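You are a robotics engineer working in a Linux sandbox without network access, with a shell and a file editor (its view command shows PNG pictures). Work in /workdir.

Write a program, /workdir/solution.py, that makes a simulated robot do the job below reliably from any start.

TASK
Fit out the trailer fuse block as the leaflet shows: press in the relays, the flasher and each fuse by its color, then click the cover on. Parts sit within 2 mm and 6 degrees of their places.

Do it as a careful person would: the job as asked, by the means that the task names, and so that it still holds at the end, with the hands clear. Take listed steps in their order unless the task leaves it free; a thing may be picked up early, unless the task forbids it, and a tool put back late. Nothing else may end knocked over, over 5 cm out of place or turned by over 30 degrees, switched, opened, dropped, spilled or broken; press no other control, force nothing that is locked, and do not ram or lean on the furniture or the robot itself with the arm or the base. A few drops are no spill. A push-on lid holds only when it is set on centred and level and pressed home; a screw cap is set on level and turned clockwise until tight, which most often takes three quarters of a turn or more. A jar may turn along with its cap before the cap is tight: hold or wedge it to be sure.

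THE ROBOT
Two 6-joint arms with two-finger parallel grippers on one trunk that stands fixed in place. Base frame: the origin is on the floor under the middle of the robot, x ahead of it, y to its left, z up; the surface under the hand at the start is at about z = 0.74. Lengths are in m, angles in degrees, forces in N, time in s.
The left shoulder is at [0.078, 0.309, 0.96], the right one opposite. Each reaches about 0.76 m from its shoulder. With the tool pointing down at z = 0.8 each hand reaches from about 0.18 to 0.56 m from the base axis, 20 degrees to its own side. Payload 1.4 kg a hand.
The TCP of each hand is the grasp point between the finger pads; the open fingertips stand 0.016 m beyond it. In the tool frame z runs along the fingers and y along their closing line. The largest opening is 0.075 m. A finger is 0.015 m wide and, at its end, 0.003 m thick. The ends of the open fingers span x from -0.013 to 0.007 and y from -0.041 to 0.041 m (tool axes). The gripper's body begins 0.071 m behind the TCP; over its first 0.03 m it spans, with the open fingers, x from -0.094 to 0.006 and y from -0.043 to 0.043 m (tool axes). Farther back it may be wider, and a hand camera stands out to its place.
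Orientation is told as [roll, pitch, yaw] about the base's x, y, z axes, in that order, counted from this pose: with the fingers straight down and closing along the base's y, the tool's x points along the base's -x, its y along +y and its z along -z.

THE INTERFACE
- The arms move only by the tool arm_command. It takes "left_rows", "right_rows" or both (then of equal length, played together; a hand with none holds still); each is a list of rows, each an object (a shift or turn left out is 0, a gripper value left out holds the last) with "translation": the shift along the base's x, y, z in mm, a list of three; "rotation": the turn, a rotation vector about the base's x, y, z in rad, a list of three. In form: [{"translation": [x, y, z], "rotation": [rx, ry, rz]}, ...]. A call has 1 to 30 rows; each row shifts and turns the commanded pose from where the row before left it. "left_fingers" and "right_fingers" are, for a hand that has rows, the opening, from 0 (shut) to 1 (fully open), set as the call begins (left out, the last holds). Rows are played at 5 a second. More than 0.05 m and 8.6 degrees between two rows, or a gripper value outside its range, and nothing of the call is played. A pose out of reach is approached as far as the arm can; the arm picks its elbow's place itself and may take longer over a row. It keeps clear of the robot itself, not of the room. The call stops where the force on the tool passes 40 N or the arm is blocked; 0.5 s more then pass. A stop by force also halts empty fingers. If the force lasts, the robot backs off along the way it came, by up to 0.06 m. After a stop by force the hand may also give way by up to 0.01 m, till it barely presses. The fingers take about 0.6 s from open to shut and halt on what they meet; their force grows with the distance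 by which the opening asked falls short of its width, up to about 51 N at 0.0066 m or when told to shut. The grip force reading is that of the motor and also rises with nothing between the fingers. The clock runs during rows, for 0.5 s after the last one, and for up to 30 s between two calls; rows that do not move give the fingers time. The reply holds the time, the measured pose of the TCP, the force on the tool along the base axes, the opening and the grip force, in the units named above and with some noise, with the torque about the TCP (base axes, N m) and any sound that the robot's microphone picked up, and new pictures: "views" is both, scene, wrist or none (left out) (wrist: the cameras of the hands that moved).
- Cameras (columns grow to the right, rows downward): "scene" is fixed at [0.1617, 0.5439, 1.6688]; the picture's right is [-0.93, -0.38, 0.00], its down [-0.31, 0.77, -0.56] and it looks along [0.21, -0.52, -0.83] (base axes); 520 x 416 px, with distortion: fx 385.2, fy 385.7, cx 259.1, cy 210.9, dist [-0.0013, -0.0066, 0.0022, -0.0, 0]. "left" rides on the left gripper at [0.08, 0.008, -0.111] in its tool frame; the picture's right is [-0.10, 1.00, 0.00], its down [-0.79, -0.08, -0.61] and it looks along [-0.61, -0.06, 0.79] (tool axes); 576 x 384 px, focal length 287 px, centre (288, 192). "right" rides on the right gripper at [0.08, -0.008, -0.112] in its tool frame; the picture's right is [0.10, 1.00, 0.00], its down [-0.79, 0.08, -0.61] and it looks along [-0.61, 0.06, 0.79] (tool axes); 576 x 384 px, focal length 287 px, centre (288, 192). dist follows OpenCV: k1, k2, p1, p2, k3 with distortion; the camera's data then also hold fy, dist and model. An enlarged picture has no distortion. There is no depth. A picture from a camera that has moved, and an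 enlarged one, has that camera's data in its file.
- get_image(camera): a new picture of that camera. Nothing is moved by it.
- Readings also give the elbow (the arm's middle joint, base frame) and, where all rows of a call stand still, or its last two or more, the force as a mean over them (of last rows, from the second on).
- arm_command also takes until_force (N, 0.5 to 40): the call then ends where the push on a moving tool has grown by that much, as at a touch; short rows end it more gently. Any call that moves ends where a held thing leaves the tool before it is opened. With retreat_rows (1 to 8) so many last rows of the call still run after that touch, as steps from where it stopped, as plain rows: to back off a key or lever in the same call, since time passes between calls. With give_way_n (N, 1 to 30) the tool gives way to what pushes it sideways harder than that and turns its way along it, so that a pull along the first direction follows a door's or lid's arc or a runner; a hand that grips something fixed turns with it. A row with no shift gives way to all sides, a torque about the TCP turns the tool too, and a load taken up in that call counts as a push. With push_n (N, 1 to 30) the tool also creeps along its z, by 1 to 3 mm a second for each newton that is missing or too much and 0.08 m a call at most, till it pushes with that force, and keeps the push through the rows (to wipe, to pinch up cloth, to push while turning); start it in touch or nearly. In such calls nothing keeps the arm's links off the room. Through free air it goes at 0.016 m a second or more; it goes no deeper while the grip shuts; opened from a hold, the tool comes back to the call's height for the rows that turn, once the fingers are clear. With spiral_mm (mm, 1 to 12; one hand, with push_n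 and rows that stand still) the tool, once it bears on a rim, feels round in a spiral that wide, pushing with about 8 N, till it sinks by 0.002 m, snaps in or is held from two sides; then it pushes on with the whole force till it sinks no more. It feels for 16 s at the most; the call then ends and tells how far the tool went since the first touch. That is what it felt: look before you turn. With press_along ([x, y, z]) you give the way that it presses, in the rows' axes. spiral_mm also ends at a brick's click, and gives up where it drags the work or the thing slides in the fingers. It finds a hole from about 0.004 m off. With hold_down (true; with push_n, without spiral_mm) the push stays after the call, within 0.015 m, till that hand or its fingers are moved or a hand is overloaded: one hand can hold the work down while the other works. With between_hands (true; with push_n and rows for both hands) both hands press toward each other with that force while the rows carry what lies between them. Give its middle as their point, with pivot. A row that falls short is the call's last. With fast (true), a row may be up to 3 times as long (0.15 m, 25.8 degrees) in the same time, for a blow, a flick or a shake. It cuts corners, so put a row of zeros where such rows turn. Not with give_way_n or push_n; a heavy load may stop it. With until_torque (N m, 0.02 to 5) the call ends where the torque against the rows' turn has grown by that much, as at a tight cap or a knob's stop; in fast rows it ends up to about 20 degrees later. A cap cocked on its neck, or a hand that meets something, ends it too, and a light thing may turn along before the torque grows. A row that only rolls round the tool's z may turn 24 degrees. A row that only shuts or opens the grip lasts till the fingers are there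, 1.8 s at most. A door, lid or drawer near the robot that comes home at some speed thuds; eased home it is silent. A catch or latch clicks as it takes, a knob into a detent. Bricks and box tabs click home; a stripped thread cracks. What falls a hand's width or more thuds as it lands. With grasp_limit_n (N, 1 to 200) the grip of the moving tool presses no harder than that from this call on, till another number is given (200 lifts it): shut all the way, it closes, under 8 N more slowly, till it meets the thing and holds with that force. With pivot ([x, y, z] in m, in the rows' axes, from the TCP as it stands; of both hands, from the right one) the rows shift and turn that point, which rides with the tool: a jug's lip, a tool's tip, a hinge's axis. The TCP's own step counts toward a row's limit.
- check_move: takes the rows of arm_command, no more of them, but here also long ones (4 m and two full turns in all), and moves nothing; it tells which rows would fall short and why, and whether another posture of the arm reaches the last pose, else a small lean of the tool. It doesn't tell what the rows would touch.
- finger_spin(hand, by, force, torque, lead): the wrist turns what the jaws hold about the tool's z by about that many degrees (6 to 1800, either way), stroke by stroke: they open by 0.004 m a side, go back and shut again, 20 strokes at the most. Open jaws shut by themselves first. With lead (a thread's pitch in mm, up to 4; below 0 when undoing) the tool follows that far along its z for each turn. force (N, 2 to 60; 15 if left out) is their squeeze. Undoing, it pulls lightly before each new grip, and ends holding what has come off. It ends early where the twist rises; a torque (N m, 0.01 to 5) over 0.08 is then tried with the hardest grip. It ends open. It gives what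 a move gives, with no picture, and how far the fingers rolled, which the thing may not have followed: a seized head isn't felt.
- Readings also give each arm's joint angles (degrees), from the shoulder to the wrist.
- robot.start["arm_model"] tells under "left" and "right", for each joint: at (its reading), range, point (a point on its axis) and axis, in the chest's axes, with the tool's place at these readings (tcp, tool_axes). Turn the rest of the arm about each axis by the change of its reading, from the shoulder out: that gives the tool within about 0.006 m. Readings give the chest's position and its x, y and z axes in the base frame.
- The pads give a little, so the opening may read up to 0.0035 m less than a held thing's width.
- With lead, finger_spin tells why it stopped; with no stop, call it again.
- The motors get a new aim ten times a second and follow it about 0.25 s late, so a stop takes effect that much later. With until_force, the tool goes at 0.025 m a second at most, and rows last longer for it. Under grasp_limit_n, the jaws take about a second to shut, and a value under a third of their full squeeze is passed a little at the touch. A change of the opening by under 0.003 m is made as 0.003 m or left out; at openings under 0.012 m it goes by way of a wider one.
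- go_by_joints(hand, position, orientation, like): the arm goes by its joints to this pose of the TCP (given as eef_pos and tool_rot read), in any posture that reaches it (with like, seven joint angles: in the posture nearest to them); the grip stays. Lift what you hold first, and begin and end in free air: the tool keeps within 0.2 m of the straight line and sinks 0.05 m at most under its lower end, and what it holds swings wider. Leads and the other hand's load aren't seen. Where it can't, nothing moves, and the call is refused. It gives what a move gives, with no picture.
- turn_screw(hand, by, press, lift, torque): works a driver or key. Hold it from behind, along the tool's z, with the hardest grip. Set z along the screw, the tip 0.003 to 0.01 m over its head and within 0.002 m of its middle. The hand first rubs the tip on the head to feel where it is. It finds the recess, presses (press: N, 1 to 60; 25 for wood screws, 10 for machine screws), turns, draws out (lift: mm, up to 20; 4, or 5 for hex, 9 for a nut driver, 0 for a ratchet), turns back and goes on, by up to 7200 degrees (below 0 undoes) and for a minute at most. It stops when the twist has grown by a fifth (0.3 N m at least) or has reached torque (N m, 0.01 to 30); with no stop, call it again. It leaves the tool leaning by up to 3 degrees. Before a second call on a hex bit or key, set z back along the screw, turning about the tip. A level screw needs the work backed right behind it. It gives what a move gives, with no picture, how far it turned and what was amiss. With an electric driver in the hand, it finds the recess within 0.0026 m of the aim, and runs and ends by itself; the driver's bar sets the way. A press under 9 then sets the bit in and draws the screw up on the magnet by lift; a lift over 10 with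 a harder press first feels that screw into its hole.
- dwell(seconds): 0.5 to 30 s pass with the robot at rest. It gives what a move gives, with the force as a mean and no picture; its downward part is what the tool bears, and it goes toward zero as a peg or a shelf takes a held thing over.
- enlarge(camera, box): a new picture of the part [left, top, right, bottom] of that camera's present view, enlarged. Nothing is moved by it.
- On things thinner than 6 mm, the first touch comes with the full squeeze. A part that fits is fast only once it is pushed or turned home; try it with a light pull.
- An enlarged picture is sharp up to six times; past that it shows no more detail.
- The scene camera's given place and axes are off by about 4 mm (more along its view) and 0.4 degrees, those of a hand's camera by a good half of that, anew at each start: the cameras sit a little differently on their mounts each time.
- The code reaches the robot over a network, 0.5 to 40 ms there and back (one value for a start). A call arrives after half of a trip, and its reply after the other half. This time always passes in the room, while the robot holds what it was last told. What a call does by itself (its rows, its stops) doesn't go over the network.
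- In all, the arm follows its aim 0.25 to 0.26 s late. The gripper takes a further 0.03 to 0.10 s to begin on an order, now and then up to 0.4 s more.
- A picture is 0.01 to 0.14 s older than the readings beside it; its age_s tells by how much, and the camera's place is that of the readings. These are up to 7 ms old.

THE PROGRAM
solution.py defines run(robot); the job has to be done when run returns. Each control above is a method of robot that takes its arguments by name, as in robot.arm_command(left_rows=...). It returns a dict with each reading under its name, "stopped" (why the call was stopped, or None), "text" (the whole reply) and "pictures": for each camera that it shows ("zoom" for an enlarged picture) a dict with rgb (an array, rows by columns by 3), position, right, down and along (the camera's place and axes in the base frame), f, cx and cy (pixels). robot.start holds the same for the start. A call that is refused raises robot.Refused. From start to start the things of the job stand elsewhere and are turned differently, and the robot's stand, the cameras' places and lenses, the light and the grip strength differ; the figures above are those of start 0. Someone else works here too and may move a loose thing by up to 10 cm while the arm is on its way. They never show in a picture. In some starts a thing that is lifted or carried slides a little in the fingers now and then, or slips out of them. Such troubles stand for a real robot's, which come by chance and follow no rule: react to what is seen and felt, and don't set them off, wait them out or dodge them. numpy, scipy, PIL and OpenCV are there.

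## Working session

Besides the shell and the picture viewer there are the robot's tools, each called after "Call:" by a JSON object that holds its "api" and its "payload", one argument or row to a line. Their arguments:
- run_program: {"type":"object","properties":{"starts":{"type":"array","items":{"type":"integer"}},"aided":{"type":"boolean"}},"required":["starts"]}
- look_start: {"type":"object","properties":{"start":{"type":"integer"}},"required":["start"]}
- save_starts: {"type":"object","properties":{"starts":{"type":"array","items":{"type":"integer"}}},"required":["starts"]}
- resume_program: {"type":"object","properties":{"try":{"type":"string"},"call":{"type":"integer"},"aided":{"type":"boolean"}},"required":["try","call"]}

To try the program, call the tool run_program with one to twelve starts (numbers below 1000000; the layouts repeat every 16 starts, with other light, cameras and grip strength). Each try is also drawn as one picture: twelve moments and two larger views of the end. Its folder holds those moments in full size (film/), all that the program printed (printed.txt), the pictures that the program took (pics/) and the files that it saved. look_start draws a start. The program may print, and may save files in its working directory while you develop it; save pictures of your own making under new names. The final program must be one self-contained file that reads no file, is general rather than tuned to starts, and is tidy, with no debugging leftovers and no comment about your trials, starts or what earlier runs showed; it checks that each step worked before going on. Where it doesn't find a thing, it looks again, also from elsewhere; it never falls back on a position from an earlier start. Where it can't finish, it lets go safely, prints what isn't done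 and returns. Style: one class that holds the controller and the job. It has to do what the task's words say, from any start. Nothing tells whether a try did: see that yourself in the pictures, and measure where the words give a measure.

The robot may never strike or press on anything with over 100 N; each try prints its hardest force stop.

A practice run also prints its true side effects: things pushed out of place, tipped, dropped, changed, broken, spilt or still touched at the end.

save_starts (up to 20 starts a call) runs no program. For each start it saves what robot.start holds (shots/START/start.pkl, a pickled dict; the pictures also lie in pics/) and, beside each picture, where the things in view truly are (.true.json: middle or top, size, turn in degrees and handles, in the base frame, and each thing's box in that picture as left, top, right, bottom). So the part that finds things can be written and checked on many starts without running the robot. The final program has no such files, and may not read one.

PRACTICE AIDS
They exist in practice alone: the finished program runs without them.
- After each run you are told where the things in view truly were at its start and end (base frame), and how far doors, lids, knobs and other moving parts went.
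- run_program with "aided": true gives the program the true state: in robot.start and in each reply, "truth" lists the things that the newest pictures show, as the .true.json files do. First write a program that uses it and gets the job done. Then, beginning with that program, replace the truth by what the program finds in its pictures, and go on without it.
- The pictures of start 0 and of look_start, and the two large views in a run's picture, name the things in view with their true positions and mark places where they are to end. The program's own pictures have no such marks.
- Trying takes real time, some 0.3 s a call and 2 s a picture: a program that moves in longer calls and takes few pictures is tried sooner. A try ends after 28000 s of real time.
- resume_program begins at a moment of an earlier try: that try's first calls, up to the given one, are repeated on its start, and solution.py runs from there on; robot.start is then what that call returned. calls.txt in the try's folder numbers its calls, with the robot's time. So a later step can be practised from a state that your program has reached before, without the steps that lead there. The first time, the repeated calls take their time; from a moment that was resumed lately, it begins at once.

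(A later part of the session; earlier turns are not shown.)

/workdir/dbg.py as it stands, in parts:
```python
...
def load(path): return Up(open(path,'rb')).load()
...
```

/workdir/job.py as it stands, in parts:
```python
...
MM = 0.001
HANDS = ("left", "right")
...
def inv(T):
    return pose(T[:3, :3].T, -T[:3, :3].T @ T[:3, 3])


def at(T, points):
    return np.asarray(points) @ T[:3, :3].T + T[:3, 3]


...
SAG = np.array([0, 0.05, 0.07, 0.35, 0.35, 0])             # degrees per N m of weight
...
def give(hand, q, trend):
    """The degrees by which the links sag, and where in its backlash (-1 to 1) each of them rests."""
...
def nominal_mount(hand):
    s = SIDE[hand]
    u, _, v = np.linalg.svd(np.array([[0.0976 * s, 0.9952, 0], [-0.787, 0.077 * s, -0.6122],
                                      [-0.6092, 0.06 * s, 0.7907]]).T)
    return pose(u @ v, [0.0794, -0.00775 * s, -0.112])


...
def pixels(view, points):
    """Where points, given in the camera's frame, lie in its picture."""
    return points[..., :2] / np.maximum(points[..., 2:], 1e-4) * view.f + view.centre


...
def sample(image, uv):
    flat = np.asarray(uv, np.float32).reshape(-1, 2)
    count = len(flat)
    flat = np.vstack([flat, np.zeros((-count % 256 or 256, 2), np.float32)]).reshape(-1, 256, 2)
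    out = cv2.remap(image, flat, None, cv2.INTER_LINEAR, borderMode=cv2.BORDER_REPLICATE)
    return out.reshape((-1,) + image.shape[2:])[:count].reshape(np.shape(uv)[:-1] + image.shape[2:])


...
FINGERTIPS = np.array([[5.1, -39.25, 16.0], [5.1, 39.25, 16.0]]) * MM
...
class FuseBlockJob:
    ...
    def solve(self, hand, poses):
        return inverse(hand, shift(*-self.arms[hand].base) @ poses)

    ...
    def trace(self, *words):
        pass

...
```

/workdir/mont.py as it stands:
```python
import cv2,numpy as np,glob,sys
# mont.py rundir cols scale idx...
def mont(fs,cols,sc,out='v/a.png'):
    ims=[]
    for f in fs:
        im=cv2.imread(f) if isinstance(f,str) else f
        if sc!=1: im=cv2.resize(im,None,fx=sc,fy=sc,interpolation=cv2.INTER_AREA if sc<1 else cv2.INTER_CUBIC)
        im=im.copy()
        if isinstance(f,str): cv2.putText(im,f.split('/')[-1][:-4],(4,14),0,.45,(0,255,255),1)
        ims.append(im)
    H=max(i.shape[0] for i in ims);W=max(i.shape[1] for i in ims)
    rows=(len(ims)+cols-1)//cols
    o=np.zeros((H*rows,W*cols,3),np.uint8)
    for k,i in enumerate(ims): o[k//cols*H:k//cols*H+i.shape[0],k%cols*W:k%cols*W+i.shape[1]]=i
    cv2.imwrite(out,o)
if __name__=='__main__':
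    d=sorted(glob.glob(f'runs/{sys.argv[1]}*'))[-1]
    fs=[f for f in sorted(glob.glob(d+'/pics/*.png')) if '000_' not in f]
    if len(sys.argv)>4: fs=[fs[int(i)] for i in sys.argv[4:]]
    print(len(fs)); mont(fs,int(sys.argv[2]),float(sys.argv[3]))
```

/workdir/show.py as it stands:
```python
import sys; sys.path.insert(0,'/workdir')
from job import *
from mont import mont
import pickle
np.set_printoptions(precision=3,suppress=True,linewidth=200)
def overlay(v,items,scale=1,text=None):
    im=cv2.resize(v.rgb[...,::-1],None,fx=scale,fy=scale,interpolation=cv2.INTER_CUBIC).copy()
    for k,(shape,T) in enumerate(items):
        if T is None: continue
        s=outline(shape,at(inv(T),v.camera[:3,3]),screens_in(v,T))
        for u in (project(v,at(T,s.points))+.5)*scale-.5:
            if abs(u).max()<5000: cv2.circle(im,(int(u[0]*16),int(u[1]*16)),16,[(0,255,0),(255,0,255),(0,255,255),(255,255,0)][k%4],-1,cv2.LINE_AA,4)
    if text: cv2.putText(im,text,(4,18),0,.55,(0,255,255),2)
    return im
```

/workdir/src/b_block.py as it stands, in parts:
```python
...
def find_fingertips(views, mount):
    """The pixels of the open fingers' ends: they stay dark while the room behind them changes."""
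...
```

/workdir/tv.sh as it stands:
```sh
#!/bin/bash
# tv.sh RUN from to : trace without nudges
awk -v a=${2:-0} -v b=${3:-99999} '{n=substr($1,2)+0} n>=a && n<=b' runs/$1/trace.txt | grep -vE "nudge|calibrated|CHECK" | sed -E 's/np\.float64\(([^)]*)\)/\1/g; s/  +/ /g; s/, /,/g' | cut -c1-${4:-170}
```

View /workdir/v/a.png

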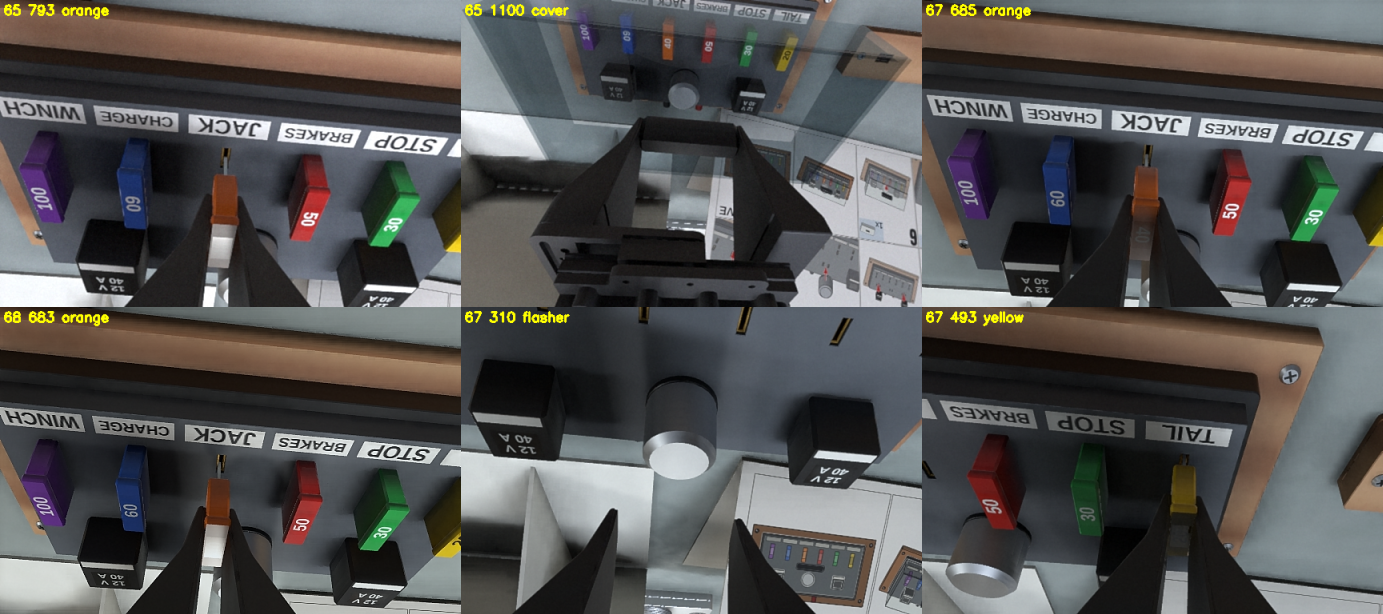

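```bash
cd /workdir; grep -h "seated?" runs/022_start6[578]/trace.txt | sed -E 's/np\.float64\(([^)]*)\)/\1/g; s/, /,/g' | cut -d' ' -f1,4- | paste - - | cut -c1-150; grep -h SETBACK runs/022_start65/trace.txt | head -6; ./tv.sh 022_start65 100 215 130 | grep -vE "pins|push|seat |approach" | head -50
```

```text
#191 left relay (0.61,[0.5,0.3,0.5,-0.4,-0.1,-0.9])	#275 right relay (0.82,[0.6,-0.2,-1.0,0.8,-1.3,-0.1])
#351 flasher (0.78,[0.5,-0.0,-1.2,0.6,0.9,-0.0])	#391 red fuse (0.8,[0.1,0.1,-0.2,-0.0,0.3,0.1])
#451 green fuse (0.78,[-0.2,0.0,0.0,0.0,-0.3,0.2])	#556 yellow fuse (0.81,[0.0,-0.0,0.4,-0.4,0.3,-0.1])
#617 purple fuse (0.72,[-0.3,-0.0,0.5,-0.1,-0.5,0.1])	#710 blue fuse (0.79,[-0.1,0.1,0.4,0.1,-0.3,0.2])
#769 orange fuse (0.65,[-0.4,2.8,4.1,0.2,-0.8,0.1])	#176 left relay (0.65,[1.0,0.0,1.5,-0.5,0.5,-1.8])
#254 right relay (0.68,[1.1,-0.1,1.0,-0.4,-2.0,0.3])	#368 red fuse (0.8,[0.3,0.1,1.3,-0.2,0.6,0.1])
#440 green fuse (0.79,[0.0,0.1,1.0,0.2,0.2,0.2])	#520 yellow fuse (0.78,[0.2,0.4,1.4,-0.3,0.8,-0.1])
#606 purple fuse (0.67,[0.0,-0.1,0.7,0.0,0.2,0.3])	#663 blue fuse (0.8,[0.1,-0.2,1.1,-0.1,0.4,0.2])
#164 left relay (0.85,[0.2,0.1,0.5,0.6,-1.4,0.5])	#226 right relay (0.83,[0.6,0.1,0.0,-0.1,-1.7,1.0])
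#283 flasher (0.81,[0.4,0.0,0.6,-0.8,-0.9,-0.2])	#344 red fuse (0.82,[-0.1,0.3,0.7,0.1,-0.3,0.2])
#448 green fuse (0.76,[0.1,0.4,0.6,0.3,0.5,0.3])	#507 yellow fuse (0.81,[0.1,0.1,1.0,0.1,0.4,-0.0])
#581 purple fuse (0.74,[-0.2,0.1,1.2,0.7,-0.2,0.2])	#640 blue fuse (0.83,[-0.1,0.2,0.7,0.0,-0.4,0.1])
#191 t224.1 SETBACK right relay no grasp reaches it
#229 t281.8 SETBACK right relay the right hand couldn't take it
#289 t344.4 SETBACK flasher the grasp missed
#631 t673.7 SETBACK blue fuse the grasp missed
#664 t710.5 SETBACK blue fuse the right hand couldn't take it
#769 t821.4 SETBACK orange fuse it stands proud of its seat
#100 t141.5 identify flasher right [ 0.379 -0.242 0.758] (0.68,[377.8,-240.6,756.2,75.7,57.0,47.8])
#100 t141.5 plan left relay 4.9 left 188 [ 270. -100. -6. 7. 0.] 0.037
#100 t141.5 travel left [0.526 0.238 0.809] ways 1 rows 11 spare 0.002 0.010 True
#102 t147.8 sight left relay left (0.7,[1.0,5.4,-0.1,-0.1,0.3,-0.2])
#102 t147.8 fresh (0.69,[1.0,5.2,-0.0,-0.2,0.3,-0.2])
#104 t149.7 sight left relay left (0.73,[-0.9,2.3,1.0,0.0,0.2,0.0])
#110 t154.4 shut left 0.027 off [0.9,1.4,1.0,-0.1,0.1,-0.2]
#113 t156.5 hold left (0.66,[0.5,-0.0,13.5,0.0,-0.1,0.1]) (0.71,[0.6,0.0,13.2,0.1,-0.3,0.1])
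#113 t156.5 meeting 1.9 (array([ 0.,20.,0.,10.,0.]),[345.0,120.0,840.0,-20.9,36.2,57.5])
#113 t156.5 travel left [0.345 0.12 0.84 ] ways 1 rows 6 spare 0.004 -0.010 True
#115 t160.8 hold left (0.83,[0.5,-0.0,13.5,0.1,0.1,0.1]) (0.85,[0.6,-0.0,13.2,0.1,-0.1,0.1])
#115 t160.8 travel right [0.297 0.031 0.883] ways 3 rows 25 spare 0.002 0.016 True
#118 t168.0 sight left relay right (0.63,[0.4,-7.1,1.6,-0.3,-1.9,0.2])
#120 t169.3 sight left relay right (0.75,[0.2,0.8,1.0,0.1,0.1,-0.3])
#127 t174.8 shut right 0.027 off [0.1,-1.5,0.5,0.2,-0.1,-0.1]
#132 t178.5 hold right (0.77,[-0.2,0.0,15.0,0.0,0.6,-0.0]) (0.78,[-0.1,0.0,14.9,0.0,0.6,0.0])
#132 t178.5 seating [0.2] [0.042]
#132 t178.5 travel right [ 0.517 -0.066 0.847] ways 3 rows 27 spare 0.009 0.022 True
#132 t178.5 travel left [0.24 0.46 0.96] ways 1 rows 9 spare 0.018 0.008 True
#137 t189.0 hold right (0.75,[-0.2,0.1,15.0,0.0,0.4,-0.0]) (0.75,[-0.1,0.1,14.9,0.1,0.5,-0.0])
#151 t197.3 hold right (0.73,[-0.2,0.1,15.0,-0.1,0.4,-0.1]) (0.74,[-0.1,0.1,14.9,-0.1,0.5,-0.2])
#151 t197.3 entered? [-0.7 1.9 0.1]
#154 t199.8 hold right (0.72,[-0.5,-0.0,15.6,0.0,-0.0,-0.1]) (0.72,[-0.5,-0.0,15.6,0.0,-0.0,-0.1])
#166 t206.5 hold right (0.69,[-0.5,-0.0,15.6,0.0,-0.0,-0.1]) (0.7,[-0.5,-0.0,15.6,0.0,-0.0,-0.1])
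#166 t206.5 entered? [4.5 1.9 0.5]
#169 t209.1 hold right (0.73,[-0.3,-0.0,15.3,-0.0,0.0,-0.0]) (0.73,[-0.3,-0.0,15.2,-0.0,0.0,-0.0])
#181 t216.0 hold right (0.72,[-0.4,-0.0,15.4,0.1,0.1,-0.0]) (0.72,[-0.4,-0.1,15.3,0.1,0.1,-0.0])
#181 t216.0 entered? [ 0.6 0.2 -5.1]
#184 t219.2 ['heard: snap']
#191 t224.1 seated? left relay (0.61,[0.5,0.3,0.5,-0.4,-0.1,-0.9])
#191 t224.1 plan right relay inf right 0 [ 0. -55. 0. 10. 0.] 0.037
#191 t224.1 SETBACK right relay no grasp reaches it
#191 t224.1 travel right [ 0.45 -0.1 0.93] ways 1 rows 7 spare 0.018 0.022 True
#193 t229.0 travel right [ 0.35 -0.2 0.99] ways 1 rows 11 spare 0.028 0.022 True
#195 t232.6 travel right [ 0.4 -0.2 0.99] ways 1 rows 11 spare 0.028 0.022 True
#197 t236.2 travel left [0.418 0.129 0.854] ways 1 rows 12 spare 0.023 0.022 True
#200 t240.3 identify right relay left [0.402 0.144 0.758] (0.74,[412.8,160.3,750.8,-2.9,126.7,-125.1])
#200 t240.3 plan right relay 5.1 left 191 [270. -90. -6. 7. 0.] 0.037
#200 t240.3 travel left [0.413 0.153 0.809] ways 1 rows 13 spare 0.002 0.011 True
#202 t248.3 sight right relay left (0.55,[0.9,3.5,1.4,0.6,-0.1,0.3])
#202 t248.3 fresh (0.55,[0.9,3.4,1.4,0.6,-0.1,0.3])
#204 t250.7 sight right relay left (0.63,[1.0,2.4,0.7,0.0,0.3,-0.1])
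#209 t254.7 shut left 0.027 off [-0.5,-1.5,-0.8,-0.1,0.0,0.0]
#212 t256.8 hold left (0.66,[-1.6,0.0,13.9,-0.2,0.1,0.1]) (0.67,[-1.6,0.0,13.8,-0.3,0.1,0.1])
#212 t256.8 meeting 2.0 (array([ 0.,20.,0.,10.,0.]),[345.0,-10.0,840.0,-33.8,35.2,24.6])
#212 t256.8 travel left [ 0.345 -0.01 0.84 ] ways 2 rows 15 spare 0.013 -0.003 True
#214 t262.7 hold left (0.77,[-2.0,0.0,14.3,-0.2,0.3,0.1]) (0.78,[-1.9,0.0,14.2,-0.2,0.1,0.1])
#214 t262.7 travel right [ 0.265 -0.038 0.896] ways 4 rows 29 spare 0.002 0.007 True
```

```bash
cd /workdir; cat > sm.py <<'E'
import sys,re,glob
for d in sorted(sum((glob.glob('runs/'+a+'*') for a in sys.argv[1:]),[])):
    out=[]; line=''; last=None; t0=0
    for l in open(d+'/trace.txt'):
        l=re.sub(r'np\.float64\(([^)]*)\)',r'\1',l); w=l.split()
        if not l.startswith('#') or len(w)<3: 
            if l.strip(): line+=' '+l.strip()[:80]
            continue
        k=w[2]; s=None; nums=lambda x:[float(v) for v in re.findall(r'-?\d+\.?\d*',x)]
        if k=='CHECKPOINT': t=float(w[1][1:]); out.append(f'{w[3][:4]} {w[0]} {t-t0:.0f}s:'+line); line=''; t0=t; continue
        if k=='plan': i=[i for i,x in enumerate(w) if x in('left','right') and re.match(r'[\d.]+|inf',w[i-1])][0]; s='P'+w[i-1].split('.')[0]+w[i][0]
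        elif k=='identify': s='i' if 'None' in l or nums(l.split('(')[1])[0]<.33 else 'I'
        elif k=='meeting': s='M'+w[3].split('.')[0]
        elif k=='staging': s='S'+w[3].split('.')[0]
        elif k=='shut': s='g'+w[3][0]+'%.0f'%max(map(abs,nums(l.split('off')[1])[:3]))
        elif k=='entered?': v=nums(l.split('?')[1]); s='E' if v[2]<-2 else 'e(%.0f,%.0f,%.0f)'%tuple(v)
        elif 'heard' in l and k!='SETBACK': s='*'+l.split('heard:')[1].strip("'] \n")
        elif k=='SETBACK': s=f'[{w[0]} '+' '.join(w[4+(w[4] in('fuse','relay')):])[:22]+']'
        elif k=='stopped': s=f'<{w[0]} stop '+' '.join(w[4:])[:30]+'>'
        elif k=='still': s='~'
        elif k=='travel' and 'False' in l: s='X'
        if s and not (k=='SETBACK' and last==s.split(' ',1)[1]): line+=' '+s
        if s: last=s.split(' ',1)[1] if k=='SETBACK' else None
    print(d[5:]); [print('  ',o[:400]) for o in out+([line] if line else [])]
E
python3 sm.py 022_start65 022_start67 022_start68
```

```text
022_start65
   cal #42 58s:
   benc #100 84s: I I I I I I I I i i I I
   left #191 83s: P4l gl1 M1 gr2 e(-1,2,0) e(4,2,0) E *snap
   righ #275 98s: Pinfr [#191 no grasp reaches it] I P5l gl2 M2 [#229 the right hand couldn'] M2 gr0 E *snap
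   flas #351 95s: P7l [#289 the grasp missed] P8l P8l gl3 M1 gr2 E *snap
   red #391 31s: P0r gr1 E *snap
   gree #451 60s: P5l gl2 M2 gr0 E *snap
   yell #556 83s: P3l gl0 M1 gr3 e(-2,3,-1) e(3,2,-0) e(-4,-0,-0) E *snap
   purp #617 66s: P3l gl1 M1 gr2 E *snap
   blue #710 103s: P5l [#631 the grasp missed] P5l gl1 M1 gr3 [#664 the right hand couldn'] M2 gr1 E *snap
   oran #1084 251s: P3l gl1 M1 gr1 E *snap [#769 it stands proud of its] P0r gr2 *pop [#793 the block's marks aren] E <#846 stop stopped in row 2 (right hand):> [#855 the block's marks aren] E <#881 stop stopped in row 2 (right hand):> [#896 the block's marks aren] E *snap [#1084 the block's marks aren]
    P0r gr1 [#1100 the block's marks aren]
022_start67
   cal #42 61s:
   benc #111 110s: I I I I I I I I i i i i i i i i I
   left #176 85s: P7l gl2 M2 gr1 E *snap
   righ #254 96s: I P4l gl1 M1 gr1 E *snap
   flas #310 66s: P7l gl2 M1 gr0 E *snap [#310 the block's marks aren]
   red #368 66s: P5l gl0 M2 gr2 E *snap
   gree #440 67s: P4l gl0 M1 gr1 e(4,-0,1) E *snap
   yell #520 77s: P5l gl1 M2 gr1 [#493 the block's marks aren] E *snap
   purp #606 103s: P10r gr1 S4 P3l gl0 M1 gr2 E *snap
   blue #663 61s: P4l gl0 M1 gr2 E *snap
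    P0r gr1 [#685 the block's marks aren]
022_start68
   cal #42 57s:
   benc #93 66s: I I I I I I I I I I
   left #164 74s: P4l gl1 M1 gr1 e(4,4,0) E *snap
   righ #226 72s: P4l gl2 M1 gr1 E *snap
   flas #283 66s: P5l P5l gl1 M1 gr1 E *snap
   red #344 71s: P6l gl1 M2 gr1 E *snap
   gree #448 119s: P10l gl1 Minf S4 P3l gl1 M1 gr1 e(4,3,0) E *snap
   yell #507 67s: P3l gl1 M1 gr1 E *snap
   purp #581 75s: P3l gl1 M1 gr1 e(-0,-0,-1) E *snap
   blue #640 58s: P5l gl1 M1 gr1 E *snap
    P4l gl1 M1 gr1 [#683 the block's marks aren] e(5,2,-0) [#732 the block's marks aren] e(5,3,0) [#820 the block's marks aren] e(1,2,0) [#869 the block's marks aren]
```

```bash
cd /workdir; ./tv.sh 022_start65 745 850 140 | grep -vE "approach|travel"
```

```text
#745 t806.5 seat 1 134 15 136 [-0.4,1.5,-0.7,0.1,0.1,0.1]
#746 t806.5 hold right None None
#750 t809.0 seat 1 130 16 132 [1.1,-1.4,-2.9,-0.0,0.2,-0.2]
#751 t809.7 pins 0.009 [-2.9 -0.5 6.3]
#752 t810.4 pins 0.005 [0.2 1.3 4.8]
#753 t810.4 seat 1 121 10 137 [-0.8,0.0,0.8,-0.1,0.2,0.0]
#754 t811.3 pins 0.002 [2. 1. 3.2]
#755 t812.0 pins -0.001 [2.4 0.8 1.9]
#756 t812.7 pins -0.004 [ 2.6 0. -2.9]
#757 t813.6 push 4 [-0.8 -0.1 6.2] 0.0078 False
#758 t814.5 push 7 [-0.1 -0.4 9.2] 0.0078 False
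#759 t814.5 seat 1 116 14 161 [-0.4,-0.7,0.3,-0.6,0.9,-0.6]
#760 t814.5 hold right None None
#760 t814.5 entered? [ 2.3 0.7 -7.7]
#761 t815.7 push 10 [-0.7 0.3 14.4] 0.0078 False
#762 t816.6 ['heard: snap']
#762 t816.6 push 13 [-1.6 -0.3 16.8] 0.0078 True
#763 t817.6 push 16 [-2.2 -0.6 21.2] 0.0078 True
#768 t821.4 seat 1 104 11 176 [5.5,-2.1,-3.5,-0.2,-0.6,-0.1]
#769 t821.4 seated? orange fuse (0.65,[-0.4,2.8,4.1,0.2,-0.8,0.1])
#769 t821.4 SETBACK orange fuse it stands proud of its seat
#769 t821.4 plan orange fuse 0.2 right 6 [ 0. 20. 0. 8. 0.] 0.0229
#771 t824.1 sight orange fuse right (0.8,[-5.6,-0.9,-7.9,-0.8,0.3,0.6])
#771 t824.1 fresh (0.62,[-7.1,-0.9,-6.6,-0.6,2.9,0.8])
#773 t825.6 sight orange fuse right (0.53,[1.9,1.0,-0.9,-0.1,0.3,0.8])
#780 t831.1 shut right 0.0081 off [1.3,-0.5,2.1,0.0,0.2,0.1]
#782 t833.2 ['heard: pop']
#783 t833.2 hold right (0.4,[-2.8,0.2,14.3,0.2,-0.2,-0.1]) (0.63,[-3.8,0.2,10.6,0.3,-5.2,-0.3])
#783 t833.2 seating [0.5 inf] [0.0229 0. ]
#785 t834.6 seat 1 136 16 137 [0.2,0.0,-0.1,0.2,0.2,0.1]
#786 t834.6 hold right (0.58,[-0.8,0.1,16.2,0.1,0.2,-0.1]) (0.59,[-1.0,0.1,16.4,0.1,0.0,-0.1])
#790 t837.0 seat 1 123 9 125 [-1.0,-0.3,-2.6,-0.1,0.0,-0.2]
#791 t837.8 pins 0.009 [0.5 0.2 9. ]
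#792 t838.5 pins 0.005 [0.3 0.1 4.9]
#793 t838.5 SETBACK orange fuse the block's marks aren't seen
#794 t838.5 hold right (0.63,[-0.5,-0.1,15.7,0.1,0.0,0.1]) (0.65,[0.5,-0.2,14.3,0.2,2.2,0.0])
#794 t838.5 seating [0.5 inf] [0.0229 0. ]
#796 t840.4 seat 1 136 16 137 [0.4,0.4,0.8,0.2,0.1,-0.1]
#797 t840.4 hold right (0.6,[-0.8,0.1,16.2,0.0,0.2,-0.1]) (0.6,[-0.8,0.1,16.2,0.1,0.3,-0.1])
#801 t842.9 seat 1 126 13 129 [0.1,-1.6,-2.6,-0.0,0.0,-0.0]
#802 t843.6 pins 0.009 [2.1 0.1 8.9]
#803 t844.3 pins 0.005 [0.5 0.1 5.5]
#804 t844.3 SETBACK orange fuse the block's marks aren't seen
#805 t844.3 hold right (0.62,[-0.4,-0.1,15.7,0.0,0.0,0.1]) (0.65,[0.5,-0.2,14.4,0.1,2.1,0.0])
#805 t844.3 seating [0.5 inf] [0.0229 0. ]
#807 t846.5 seat 1 138 16 138 [0.3,-1.1,0.9,0.0,0.0,0.1]
#808 t846.5 hold right (0.6,[-0.8,0.1,16.2,-0.0,0.3,-0.0]) (0.61,[-0.8,0.1,16.1,-0.0,0.5,-0.1])
#812 t849.0 SETBACK orange fuse the block's marks aren't seen
#813 t849.0 hold right (0.63,[-0.7,0.0,15.9,-0.1,0.3,0.0]) (0.64,[0.4,-0.1,14.5,0.1,2.6,0.0])
#813 t849.0 seating [0.5 inf] [0.0229 0. ]
#815 t850.3 seat 1 122 15 134 [4.7,1.3,9.4,0.4,-0.5,0.1]
#816 t850.3 hold right (0.53,[-0.5,-0.0,15.7,-0.0,0.1,0.0]) (0.56,[0.6,-0.2,14.2,0.0,2.3,0.0])
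#820 t852.8 SETBACK orange fuse the block's marks aren't seen
#821 t852.8 hold right (0.64,[-0.8,0.0,16.2,-0.1,0.2,-0.0]) (0.65,[-1.1,0.1,16.6,-0.1,-0.3,-0.2])
#821 t852.8 seating [0.4 inf] [0.0229 0. ]
#823 t853.9 seat 1 134 16 136 [0.2,0.1,7.1,0.4,0.0,0.0]
#824 t853.9 hold right (0.57,[-0.8,0.1,16.1,-0.1,0.2,-0.0]) (0.57,[-0.3,-0.0,15.5,0.0,1.4,0.1])
#828 t856.4 seat 1 127 15 141 [-0.1,-0.6,-8.0,-0.2,0.2,0.2]
#829 t857.2 pins 0.009 [-1.6 0.2 6.8]
#830 t858.0 pins 0.005 [8.9 1.9 8.6]
#831 t858.0 seat 1 116 11 123 [3.0,1.6,2.2,0.2,-0.1,-0.2]
#832 t858.7 pins 0.002 [ 0.9 -1.2 4.9]
#833 t859.4 pins -0.001 [-3.5 0.5 -0.2]
#834 t860.2 pins -0.004 [ 3.1 1.5 -2.6]
#835 t861.1 push 4 [0.8 0.1 4.2] 0.0081 False
#836 t862.0 push 7 [ 0.4 -0.6 5.8] 0.0081 False
#837 t862.0 seat 1 108 11 147 [-4.4,-0.0,-3.1,-0.1,0.2,0.2]
#838 t862.0 hold right (0.61,[-0.3,-0.1,15.5,0.2,-0.2,0.0]) (0.67,[0.5,-0.2,14.3,0.3,1.8,0.0])
#838 t862.0 entered? [ 3.6 0.1 -8.2]
#839 t863.4 push 10 [-0.6 0.1 11.2] 0.0081 False
#840 t864.3 push 13 [-0.2 -0.5 15.1] 0.0081 False
#841 t865.2 push 16 [-0.8 -0.7 18.4] 0.0081 False
#842 t866.1 push 19 [-0.1 0.2 22.4] 0.0081 False
#843 t867.0 push 22 [-1.4 -0.9 26.2] 0.0081 False
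#844 t867.9 push 25 [-0.7 0.2 27.7] 0.0081 False
#845 t868.9 push 28 [-1.4 -0.4 32. ] 0.0081 False
#846 t870.0 stopped right stopped in row 2 (right hand): the arm was blocked; the commanded pose is now the measured one []
#846 t870.0 push 31 [-2.4 -1.2 7.2] 0.0081 False
#850 t873.3 hold right (0.57,[-0.3,-0.1,15.3,-0.0,-0.3,0.1]) (0.61,[0.7,-0.2,14.0,-0.2,1.6,0.1])
```

```bash
cd /workdir; awk '{n=substr($1,2)+0} n>=130 && n<=146' runs/022_start68/trace.txt | sed -E 's/np\.float64\(([^)]*)\)/\1/g; s/  +/ /g; s/, /,/g' | cut -c1-150 | head -42
```

```text
#130 t174.8 seat 1 99 98 111 [-0.4,1.1,-0.3,-0.0,-0.0,0.0]
#131 t175.6 nudge right [-0.2 1.99 -2.16 1.48 -0.32 0.8 ] left [-0.02 0.04 -0.57 0.3 -0.04 0.14] lag [-0.57 1.41 -1.69 1.24 -0.85 0.95]
#131 t175.6 pins 0.009 [-1.5 -1.3 6.8]
#132 t176.3 nudge right [ 0.01 0.62 -0.71 0.09 0. 0.01] left [ 0.02 0.41 -0.46 -0.22 0.21 -0.22] lag [-0.56 1.8 -1.86 0.87 -0.64 0.72]
#132 t176.3 pins 0.005 [-2.4 -1. 6. ]
#133 t176.3 seat 1 113 88 121 [0.7,-1.2,0.6,0.1,0.0,-0.0]
#134 t177.1 nudge right [-0.23 0.81 -0.66 -0.21 -0.06 -0.23] left [-0.14 0.02 0.29 0.47 -0.07 -0.17] lag [-0.7 1.61 -1.34 -1. -0.65 -1.1 ]
#134 t177.1 pins 0.002 [2.6 3.4 3.8]
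#135 t177.8 nudge right [-0.13 -0.64 2.33 -1.72 -0.04 -0.13] left [-0.06 -0.03 0.5 0.58 -0.09 0.01] lag [-0.69 -1.13 1.61 -0.64 -0.74 -0.99]
#135 t177.8 pins -0.001 [4.5 3.7 1.6]
#136 t178.5 nudge right [-0.02 -0.89 2.98 -2.1 -0.01 -0.02] left [-0.08 0.2 0.8 0.05 -0.01 -0.02] lag [-0.75 -0.9 1.91 -1.18 -0.74 -0.99]
#136 t178.5 pins -0.004 [4.3 4.1 1.7]
#137 t179.4 push 4 [0.9 1.2 9.6] 0.0274 False
#138 t180.3 push 7 [-0.8 -0.2 13. ] 0.0274 False
#139 t180.3 seat 1 91 81 106 [-1.0,0.1,-2.4,-0.0,0.3,-0.0]
#140 t180.3 hold right (0.73,[-0.8,0.1,16.0,-0.1,-0.2,-0.1]) (0.73,[-0.8,0.1,16.1,-0.1,-0.2,-0.2])
#140 t180.3 entered? [3.8 3.8 0.5]
#143 t182.9 hold right (0.75,[-0.4,-0.0,15.4,0.0,-0.0,-0.1]) (0.76,[-0.4,-0.0,15.4,0.0,-0.0,-0.1])
#144 t183.9 nudge right [-0.03 -1.01 1.66 -0.66 -0.01 -0.02] left [-0.1 -0.96 -0.24 0.07 0.03 -0.01] lag [-0. -2.06 0.87 -1.18 -0. 0.03]
#145 t183.9 seat 1 114 73 130 [1.5,1.1,4.6,0.2,-0.5,-0.0]
#146 t184.7 nudge right [-0.11 0.71 -3.34 2.6 -0.03 -0.11] left [0.04 0.27 0.29 0.87 0.01 0.01] lag [-0.59 1.88 -1.19 1.86 0.04 -0.99]
#146 t184.7 pins 0.009 [ 5.5 3.8 13.2]
```

```bash
cd /workdir; for r in "216 229" "277 289" "619 631" "650 664"; do ./tv.sh 022_start65 $r 110 | grep -v "travel\|fresh" | cut -d' ' -f3- | tr '\n' ';' | sed 's/approach left//g; s/approach right//g'; echo; echo; done; grep -h -A1 "heard: snap" runs/022*/trace.txt | grep push | awk '{print $4}' | sort -n | uniq -c | tr '\n' ' '
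```

```text
sight right relay right (0.53,[3.8,-5.6,-4.2,-2.3,-3.2,-1.5]);sight right relay right (0.66,[-1.5,-1.4,-2.8,-0.2,0.5,0.8]); 0.016 [-1.3 -4.9 -6.1]; 0.008 [-3.3 -4.9 -4.4]; 0.004 [-3.1 -3.5 -4.1]; 0.004 [-3. -3.4 -4.1]; 0.004 [-2.7 -3.5 -4.5]; 0 [-3.1 -2.8 -4.4]; 0 [-2.8 -1.9 -2.4]; 0 [-2.8 -2.1 -3.2];SETBACK right relay the right hand couldn't take it;

sight flasher left (0.66,[-6.4,0.5,-1.2,1.2,0.7,-0.6]);sight flasher left (0.65,[4.7,-1.6,-0.2,0.6,-0.1,-0.1]); 0.016 [-3. 0.2 -3.2]; 0.008 [ 0.4 -1.8 4.1]; 0.004 [ 0.6 -2.7 6.2]; 0.004 [-0.3 0.8 -1. ]; 0 [0.5 0.1 3.3]; 0 [ 1.9 -1.5 3.5]; 0 [ 1.3 -2.2 3.8];SETBACK flasher the grasp missed;plan flasher 8.1 left 777 [270. 135. 6. 7. 0.] 0.044;

sight blue fuse left (0.63,[-1.7,-9.2,-5.3,1.9,-1.1,-0.2]);sight blue fuse left (0.61,[-1.0,-1.1,-1.2,0.6,0.8,-0.1]); 0.016 [ 1.9 0.6 -1.6]; 0.008 [-2.9 3.5 -0.8]; 0.004 [-2.1 2.7 3. ]; 0.004 [-2. 2.6 3.1]; 0.004 [-1.8 2.6 3.1]; 0 [-2.3 3.1 6.6]; 0 [-2.4 3.1 6.6]; 0 [-2.4 3.1 6.6];SETBACK blue fuse the grasp missed;plan blue fuse 5.5 left 79 [ 90. -90. -3. 7. 0.] 0.0341;

sight blue fuse right (0.57,[4.5,7.5,2.4,3.8,0.5,0.2]);sight blue fuse right (0.64,[0.6,2.6,-0.7,2.0,0.1,0.1]); 0.016 [-2.7 -0.9 -2.4]; 0.008 [ 1.3 -0.3 4.6]; 0.004 [2.3 0.4 3.7]; 0.004 [1.4 0.6 2.1]; 0.004 [0.8 0.4 1.5]; 0 [0.5 0.2 2.5]; 0 [0.5 0.5 2.6]; 0 [0.7 0.7 3. ];shut right 0.0 off [1.6,-2.6,0.2,0.3,0.2,0.0];SETBACK blue fuse the right hand couldn't take it;

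      2 10      13 13      12 16 
```

```bash
cd /workdir; awk '{n=substr($1,2)+0} (n>=221 && n<=226)||(n>=624&&n<=629)' runs/022_start65/trace.txt | grep nudge | sed -E 's/  +/ /g' | cut -d' ' -f1,5- | cut -c1-130;  ./tv.sh 022_start65 632 672 110 | grep -v "travel\|fresh" | cut -d' ' -f3- | tr '\n' ';' | sed 's/approach left//g; s/approach right//g'; cat > ov2.py <<'E'
# ov2.py RUN cols scale call call ...
from dbg import *
from show import overlay,mont
import glob
d=glob.glob(f'runs/{sys.argv[1]}')[0]; V=load(d+'/views.pkl'); ims=[]
for a in sys.argv[4:]:
    lo,hi=map(int,(a+'-'+a).split('-')[:2])
    for v in V:
        if lo<=v.call<=hi:
            f=getattr(v,'fit',None); ims.append(overlay(v,[(v.shape,f.pose)] if f else [],1,'%d %s %s %s'%(v.call,v.hand[0],v.who,'%.2f'%f.rating if f else '')))
print(len(ims)); mont(ims,int(sys.argv[2]),float(sys.argv[3]))
E
python3 ov2.py 022_start65 4 .6 218-220 619-622 646-656
```

```text
#221 [-0.73 1.82 -0.86 -2.66 -0.76 -1.7 ] left [ 0.08 -0.45 0.14 -1.31 -0.39 -0.43] lag [-0.33 1.1 -1.33 -2.58 -1.23 -1.12]
#222 [-0.7 1.63 -0.67 -2.63 -0.94 -0.99] left [-0.14 0.15 -0.38 -1.12 -0.36 -0.21] lag [-0.51 1.48 -1.78 -3.05 -1.39 -1.11]
#223 [-0.52 1.19 -0.81 -1.74 -0.63 -0.47] left [-0.07 0.09 -0.15 -1.25 -0.02 -0.03] lag [-0.51 1.49 -1.73 -3.62 -1.23 -1.03]
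#224 [-0.07 0.09 -0.15 -1.25 -0.02 -0.03] left [-0.07 0.06 -0.13 -1.24 -0.02 0.03] lag [-0.55 1.51 -1.79 -3.61 -1.23 -0.98]
#225 [-0.07 0.06 -0.13 -1.24 -0.02 0.03] left [ 0.03 -0.02 -0.09 -1.25 0.09 0.14] lag [-0.45 1.43 -1.81 -3.62 -1.11 -0.87]
#226 [-0.35 1.01 -0.53 -1.85 -0.17 -0.12] left [-0.16 -0.14 -0.28 -0.65 -0.09 0.08] lag [-0.67 1.35 -2.05 -3.03 -1.31 -0.94]
#624 [ 0.1 1.01 -0.8 -0.48 0.01 -0.09] left [ 0.07 0.7 -0.34 -0.81 -0.04 -0.06] lag [ 0.48 2.01 -1.29 -1.97 -1.12 -1.18]
#625 [ 0.07 0.7 -0.34 -0.81 -0.04 -0.06] left [-0.02 0.51 -0.08 -1.16 -0.17 0.11] lag [ 0.4 2.16 -1.2 -2.7 -1.28 -1.02]
#626 [-0.02 0.51 -0.08 -1.16 -0.17 0.11] left [-0.05 0.27 0.24 -1.48 -0.28 -0.16] lag [ 0.37 2.18 -0.92 -3.6 -1.43 0.59]
#627 [-0.05 1.04 0.29 -2.29 -0.28 -0.16] left [-0.34 0.89 0.04 -2. -0.78 -0.17] lag [ 0.07 2.94 0.77 -4.35 -2.16 -1.5 ]
#628 [-0.34 0.89 0.04 -2. -0.78 -0.17] left [-0.41 0.86 0.06 -2.03 -0.87 -0.19] lag [-0.9 2.9 0.78 -4.4 -2.25 -1.4 ]
#629 [-0.41 0.86 0.06 -2.03 -0.87 -0.19] left [-0.41 0.86 0.06 -2.03 -0.87 -0.19] lag [-0.9 2.9 0.78 -4.4 -2.25 -1.4 ]
sight blue fuse left (0.67,[1.7,-2.5,4.8,-1.6,-0.0,-0.2]);sight blue fuse left (0.69,[-0.7,-0.8,0.3,-0.8,-0.1,0.1]); 0.016 [-0.4 -3.2 -4.8]; 0.008 [ 0.8 -3.2 -0.3]; 0.004 [ 1. -3. 3.1]; 0.004 [ 1. -2.4 -0.6]; 0.004 [-2.2 1.8 -0.2]; 0 [-1.3 1.3 0. ]; 0 [-1.4 0.5 -0.1];shut left 0.0281 off [0.2,1.4,-0.1,-0.2,-0.2,-0.2];hold left (0.68,[-1.9,0.0,15.5,0.1,-0.3,0.1]) (0.68,[-2.0,0.0,15.7,0.2,-0.5,0.2]);meeting 1.6 (array([ 0.,20.,0.,8.,0.]),[480.0,120.0,840.0,-43.1,26.0,52.7]);hold left (0.77,[-2.0,-0.1,15.7,0.0,-0.3,-0.0]) (0.77,[-2.2,-0.1,15.9,0.0,-0.5,-0.0]);sight blue fuse right (0.57,[4.5,7.5,2.4,3.8,0.5,0.2]);sight blue fuse right (0.64,[0.6,2.6,-0.7,2.0,0.1,0.1]); 0.016 [-2.7 -0.9 -2.4]; 0.008 [ 1.3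 -0.3 4.6]; 0.004 [2.3 0.4 3.7]; 0.004 [1.4 0.6 2.1]; 0.004 [0.8 0.4 1.5]; 0 [0.5 0.2 2.5]; 0 [0.5 0.5 2.6]; 0 [0.7 0.7 3. ];shut right 0.0 off [1.6,-2.6,0.2,0.3,0.2,0.0];SETBACK blue fuse the right hand couldn't take it;hold left (0.78,[-2.1,-0.0,15.7,-0.0,-0.3,0.1]) (0.79,[-2.2,-0.0,15.9,0.0,-0.5,0.1]);meeting 2.0 (array([180.,20.,0.,8.,0.]),[345.0,55.0,840.0,-33.8,35.2,24.6]);hold left (0.76,[-2.0,-0.0,15.7,0.0,-0.3,0.1]) (0.76,[-2.2,-0.0,15.9,0.0,-0.5,0.1]);sight blue fuse right (0.74,[1.1,5.8,3.0,-0.2,0.2,-0.7]);8
```

View /workdir/v/a.png

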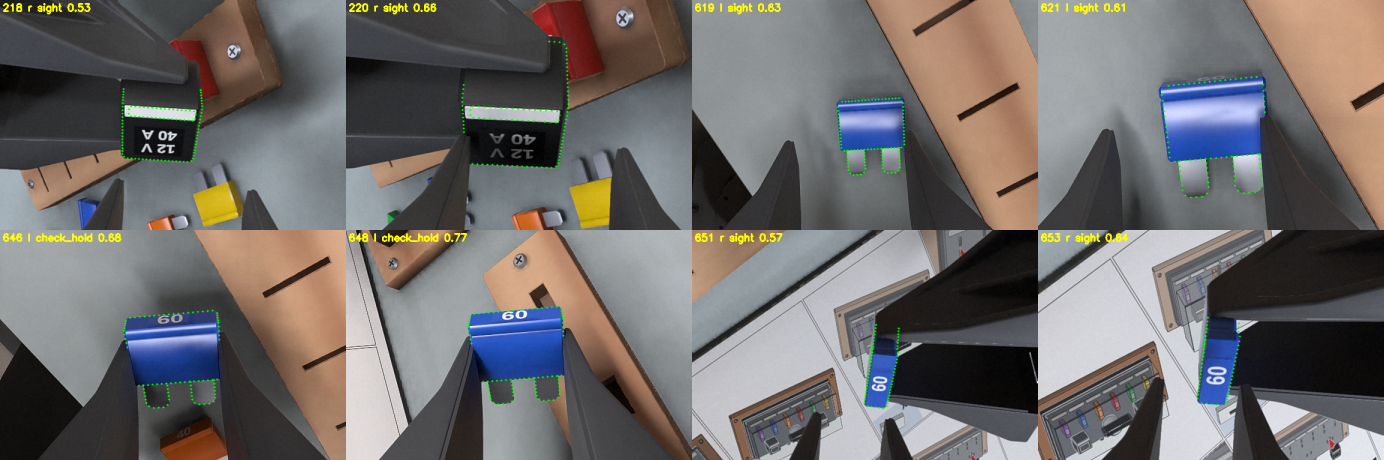

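```bash
cd /workdir; cat > t33.py <<'E'
from dbg import *
import re,glob
def torque(hand,q): return give(hand,q,0)[0]/np.where(SAG>0,SAG,1)
nums=lambda x:np.array([float(v) for v in re.findall(r'-?\d+\.?\d*',x)])
for d in sorted(glob.glob('runs/%s*'%sys.argv[1])):
    V=load(d+'/views.pkl'); L=open(d+'/trace.txt').read().split('\n'); R={h:[] for h in HANDS}
    for i,l in enumerate(L):
        if ' nudge ' not in l: continue
        w=l.split(); n=int(w[0][1:]); h=w[3]; x=nums(l.split(h,1)[1]); nx=L[i+1].split()
        if not((nx[2]=='approach' and float(nx[4])>.005) or (nx[2]=='pins' and float(nx[3])>.004)): continue
        q=[v.motors for v in V if v.hand==h and v.call<=n][-1]
        R[h].append(np.r_[x[:6]-x[6:12],x[12:18],torque(h,q)])
    for h in HANDS:
        A=np.array(R[h]); o=[]
        for j in(1,2,3,4):
            m=abs(A[:,j])>.35; s=np.sign(A[m,j]); t=A[m,12+j]; y=A[m,6+j]
            if m.sum()<8: o.append('-'); continue
            X=np.c_[s,s*abs(t),t]; c=np.linalg.solve(X.T@X+np.diag([0,.3,.3]),X.T@y); c0=np.linalg.lstsq(np.c_[s,1+0*s],y,rcond=None)[0]
            o.append('J%d n%d t[%.1f %.1f] %.2f %.2f %.2f sd %.2f/%.2f'%(j+1,m.sum(),t.min(),t.max(),*c,(y-X@c).std(),(y-np.c_[s,1+0*s]@c0).std()))
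        print(d[-2:],h[0],' | '.join(o))
E
python3 t33.py 022
```

```text
64 l J2 n20 t[6.0 12.4] 0.47 0.05 0.05 sd 0.33/0.42 | J3 n16 t[2.9 5.1] 1.00 -0.04 -0.00 sd 0.47/0.48 | J4 n26 t[-0.1 0.7] 1.14 0.13 -0.02 sd 0.53/0.54 | J5 n8 t[-0.1 0.2] 0.89 0.06 0.07 sd 0.21/0.21
64 r - | - | J4 n8 t[-0.1 0.9] 1.32 0.12 -0.21 sd 0.28/0.31 | -
65 l J2 n19 t[4.8 13.0] 0.75 0.03 0.03 sd 0.18/0.25 | J3 n12 t[2.8 5.6] 0.38 0.10 -0.05 sd 0.31/0.32 | J4 n18 t[-0.2 0.9] 1.11 -0.18 -0.11 sd 0.31/0.30 | -
65 r J2 n69 t[5.3 11.7] 0.56 0.04 0.04 sd 0.26/0.28 | J3 n67 t[3.6 5.2] 1.04 -0.02 -0.04 sd 0.35/0.35 | J4 n85 t[0.1 1.3] 0.89 0.72 -0.05 sd 0.39/0.44 | J5 n20 t[-0.1 0.2] 0.83 -0.09 -0.35 sd 0.28/0.29
67 l J2 n12 t[7.1 12.3] 0.45 0.04 0.04 sd 0.18/0.22 | J3 n10 t[4.0 5.0] -0.35 0.28 0.10 sd 0.33/0.36 | J4 n15 t[-0.3 0.3] 1.39 0.75 0.04 sd 0.40/0.35 | -
67 r J2 n62 t[5.9 9.9] 0.23 0.05 0.05 sd 0.21/0.23 | J3 n62 t[2.6 4.7] 0.32 0.19 -0.03 sd 0.18/0.20 | J4 n81 t[-0.2 1.4] 0.86 0.33 -0.20 sd 0.39/0.40 | J5 n12 t[-0.1 0.2] 0.68 0.13 -0.12 sd 0.16/0.16
68 l J2 n19 t[6.2 11.6] -0.08 0.06 0.06 sd 0.23/0.35 | J3 n9 t[3.1 4.7] 0.30 0.11 0.01 sd 0.30/0.31 | J4 n18 t[-0.4 0.6] 0.93 0.27 -0.17 sd 0.29/0.30 | -
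68 r J2 n64 t[6.6 11.1] -0.02 0.07 0.07 sd 0.18/0.21 | J3 n73 t[4.2 5.1] 0.12 0.21 -0.03 sd 0.23/0.24 | J4 n81 t[0.3 1.3] 0.93 0.31 0.12 sd 0.32/0.32 | J5 n9 t[-0.1 0.2] 0.74 0.15 0.26 sd 0.25/0.27
```

```bash
cd /workdir; cat > t32.py <<'E'
from dbg import *
from show import overlay,mont
ims=[]
for d,h,n in(('022_start64','right',5),('022_start67','right',5),('022_start67','right',7),('019_start53','right',5),('019_start57','right',5)):
    W=[v for v in load(f'runs/{d}/views.pkl') if v.who=='learn_arm' and v.hand==h and v.f<300][:n]; M=nominal_mount(h)
    t=find_fingertips(W,M); print(t if t is None else (t-pixels(W[0],at(inv(M),FINGERTIPS))).round(1).tolist())
    image = np.sort([view.rgb.mean(2) for view in W], axis=0)[-2].astype(np.float32)
    dz, dy = np.meshgrid(np.arange(14, -22, -0.1), np.arange(-14, 14, 0.1), indexing="ij")
    ims+=[np.dstack([sample(image,pixels(W[0], at(inv(M), tip + np.dstack([0 * dy, dy, dz]) * MM)))]*3).astype(np.uint8) for tip in FINGERTIPS]
mont(ims,10,.5)
E
python3 t32.py
```

```text
[[-2.2, -6.0], [-2.4, -6.1]]
[[-1.0, -2.5], [-0.8, -2.6]]
[[4.5, -3.0], [-0.7, -2.6]]
[[1.4, 6.3], [-0.1, 6.4]]
[[-3.4, -5.3], [-1.8, -4.9]]
```

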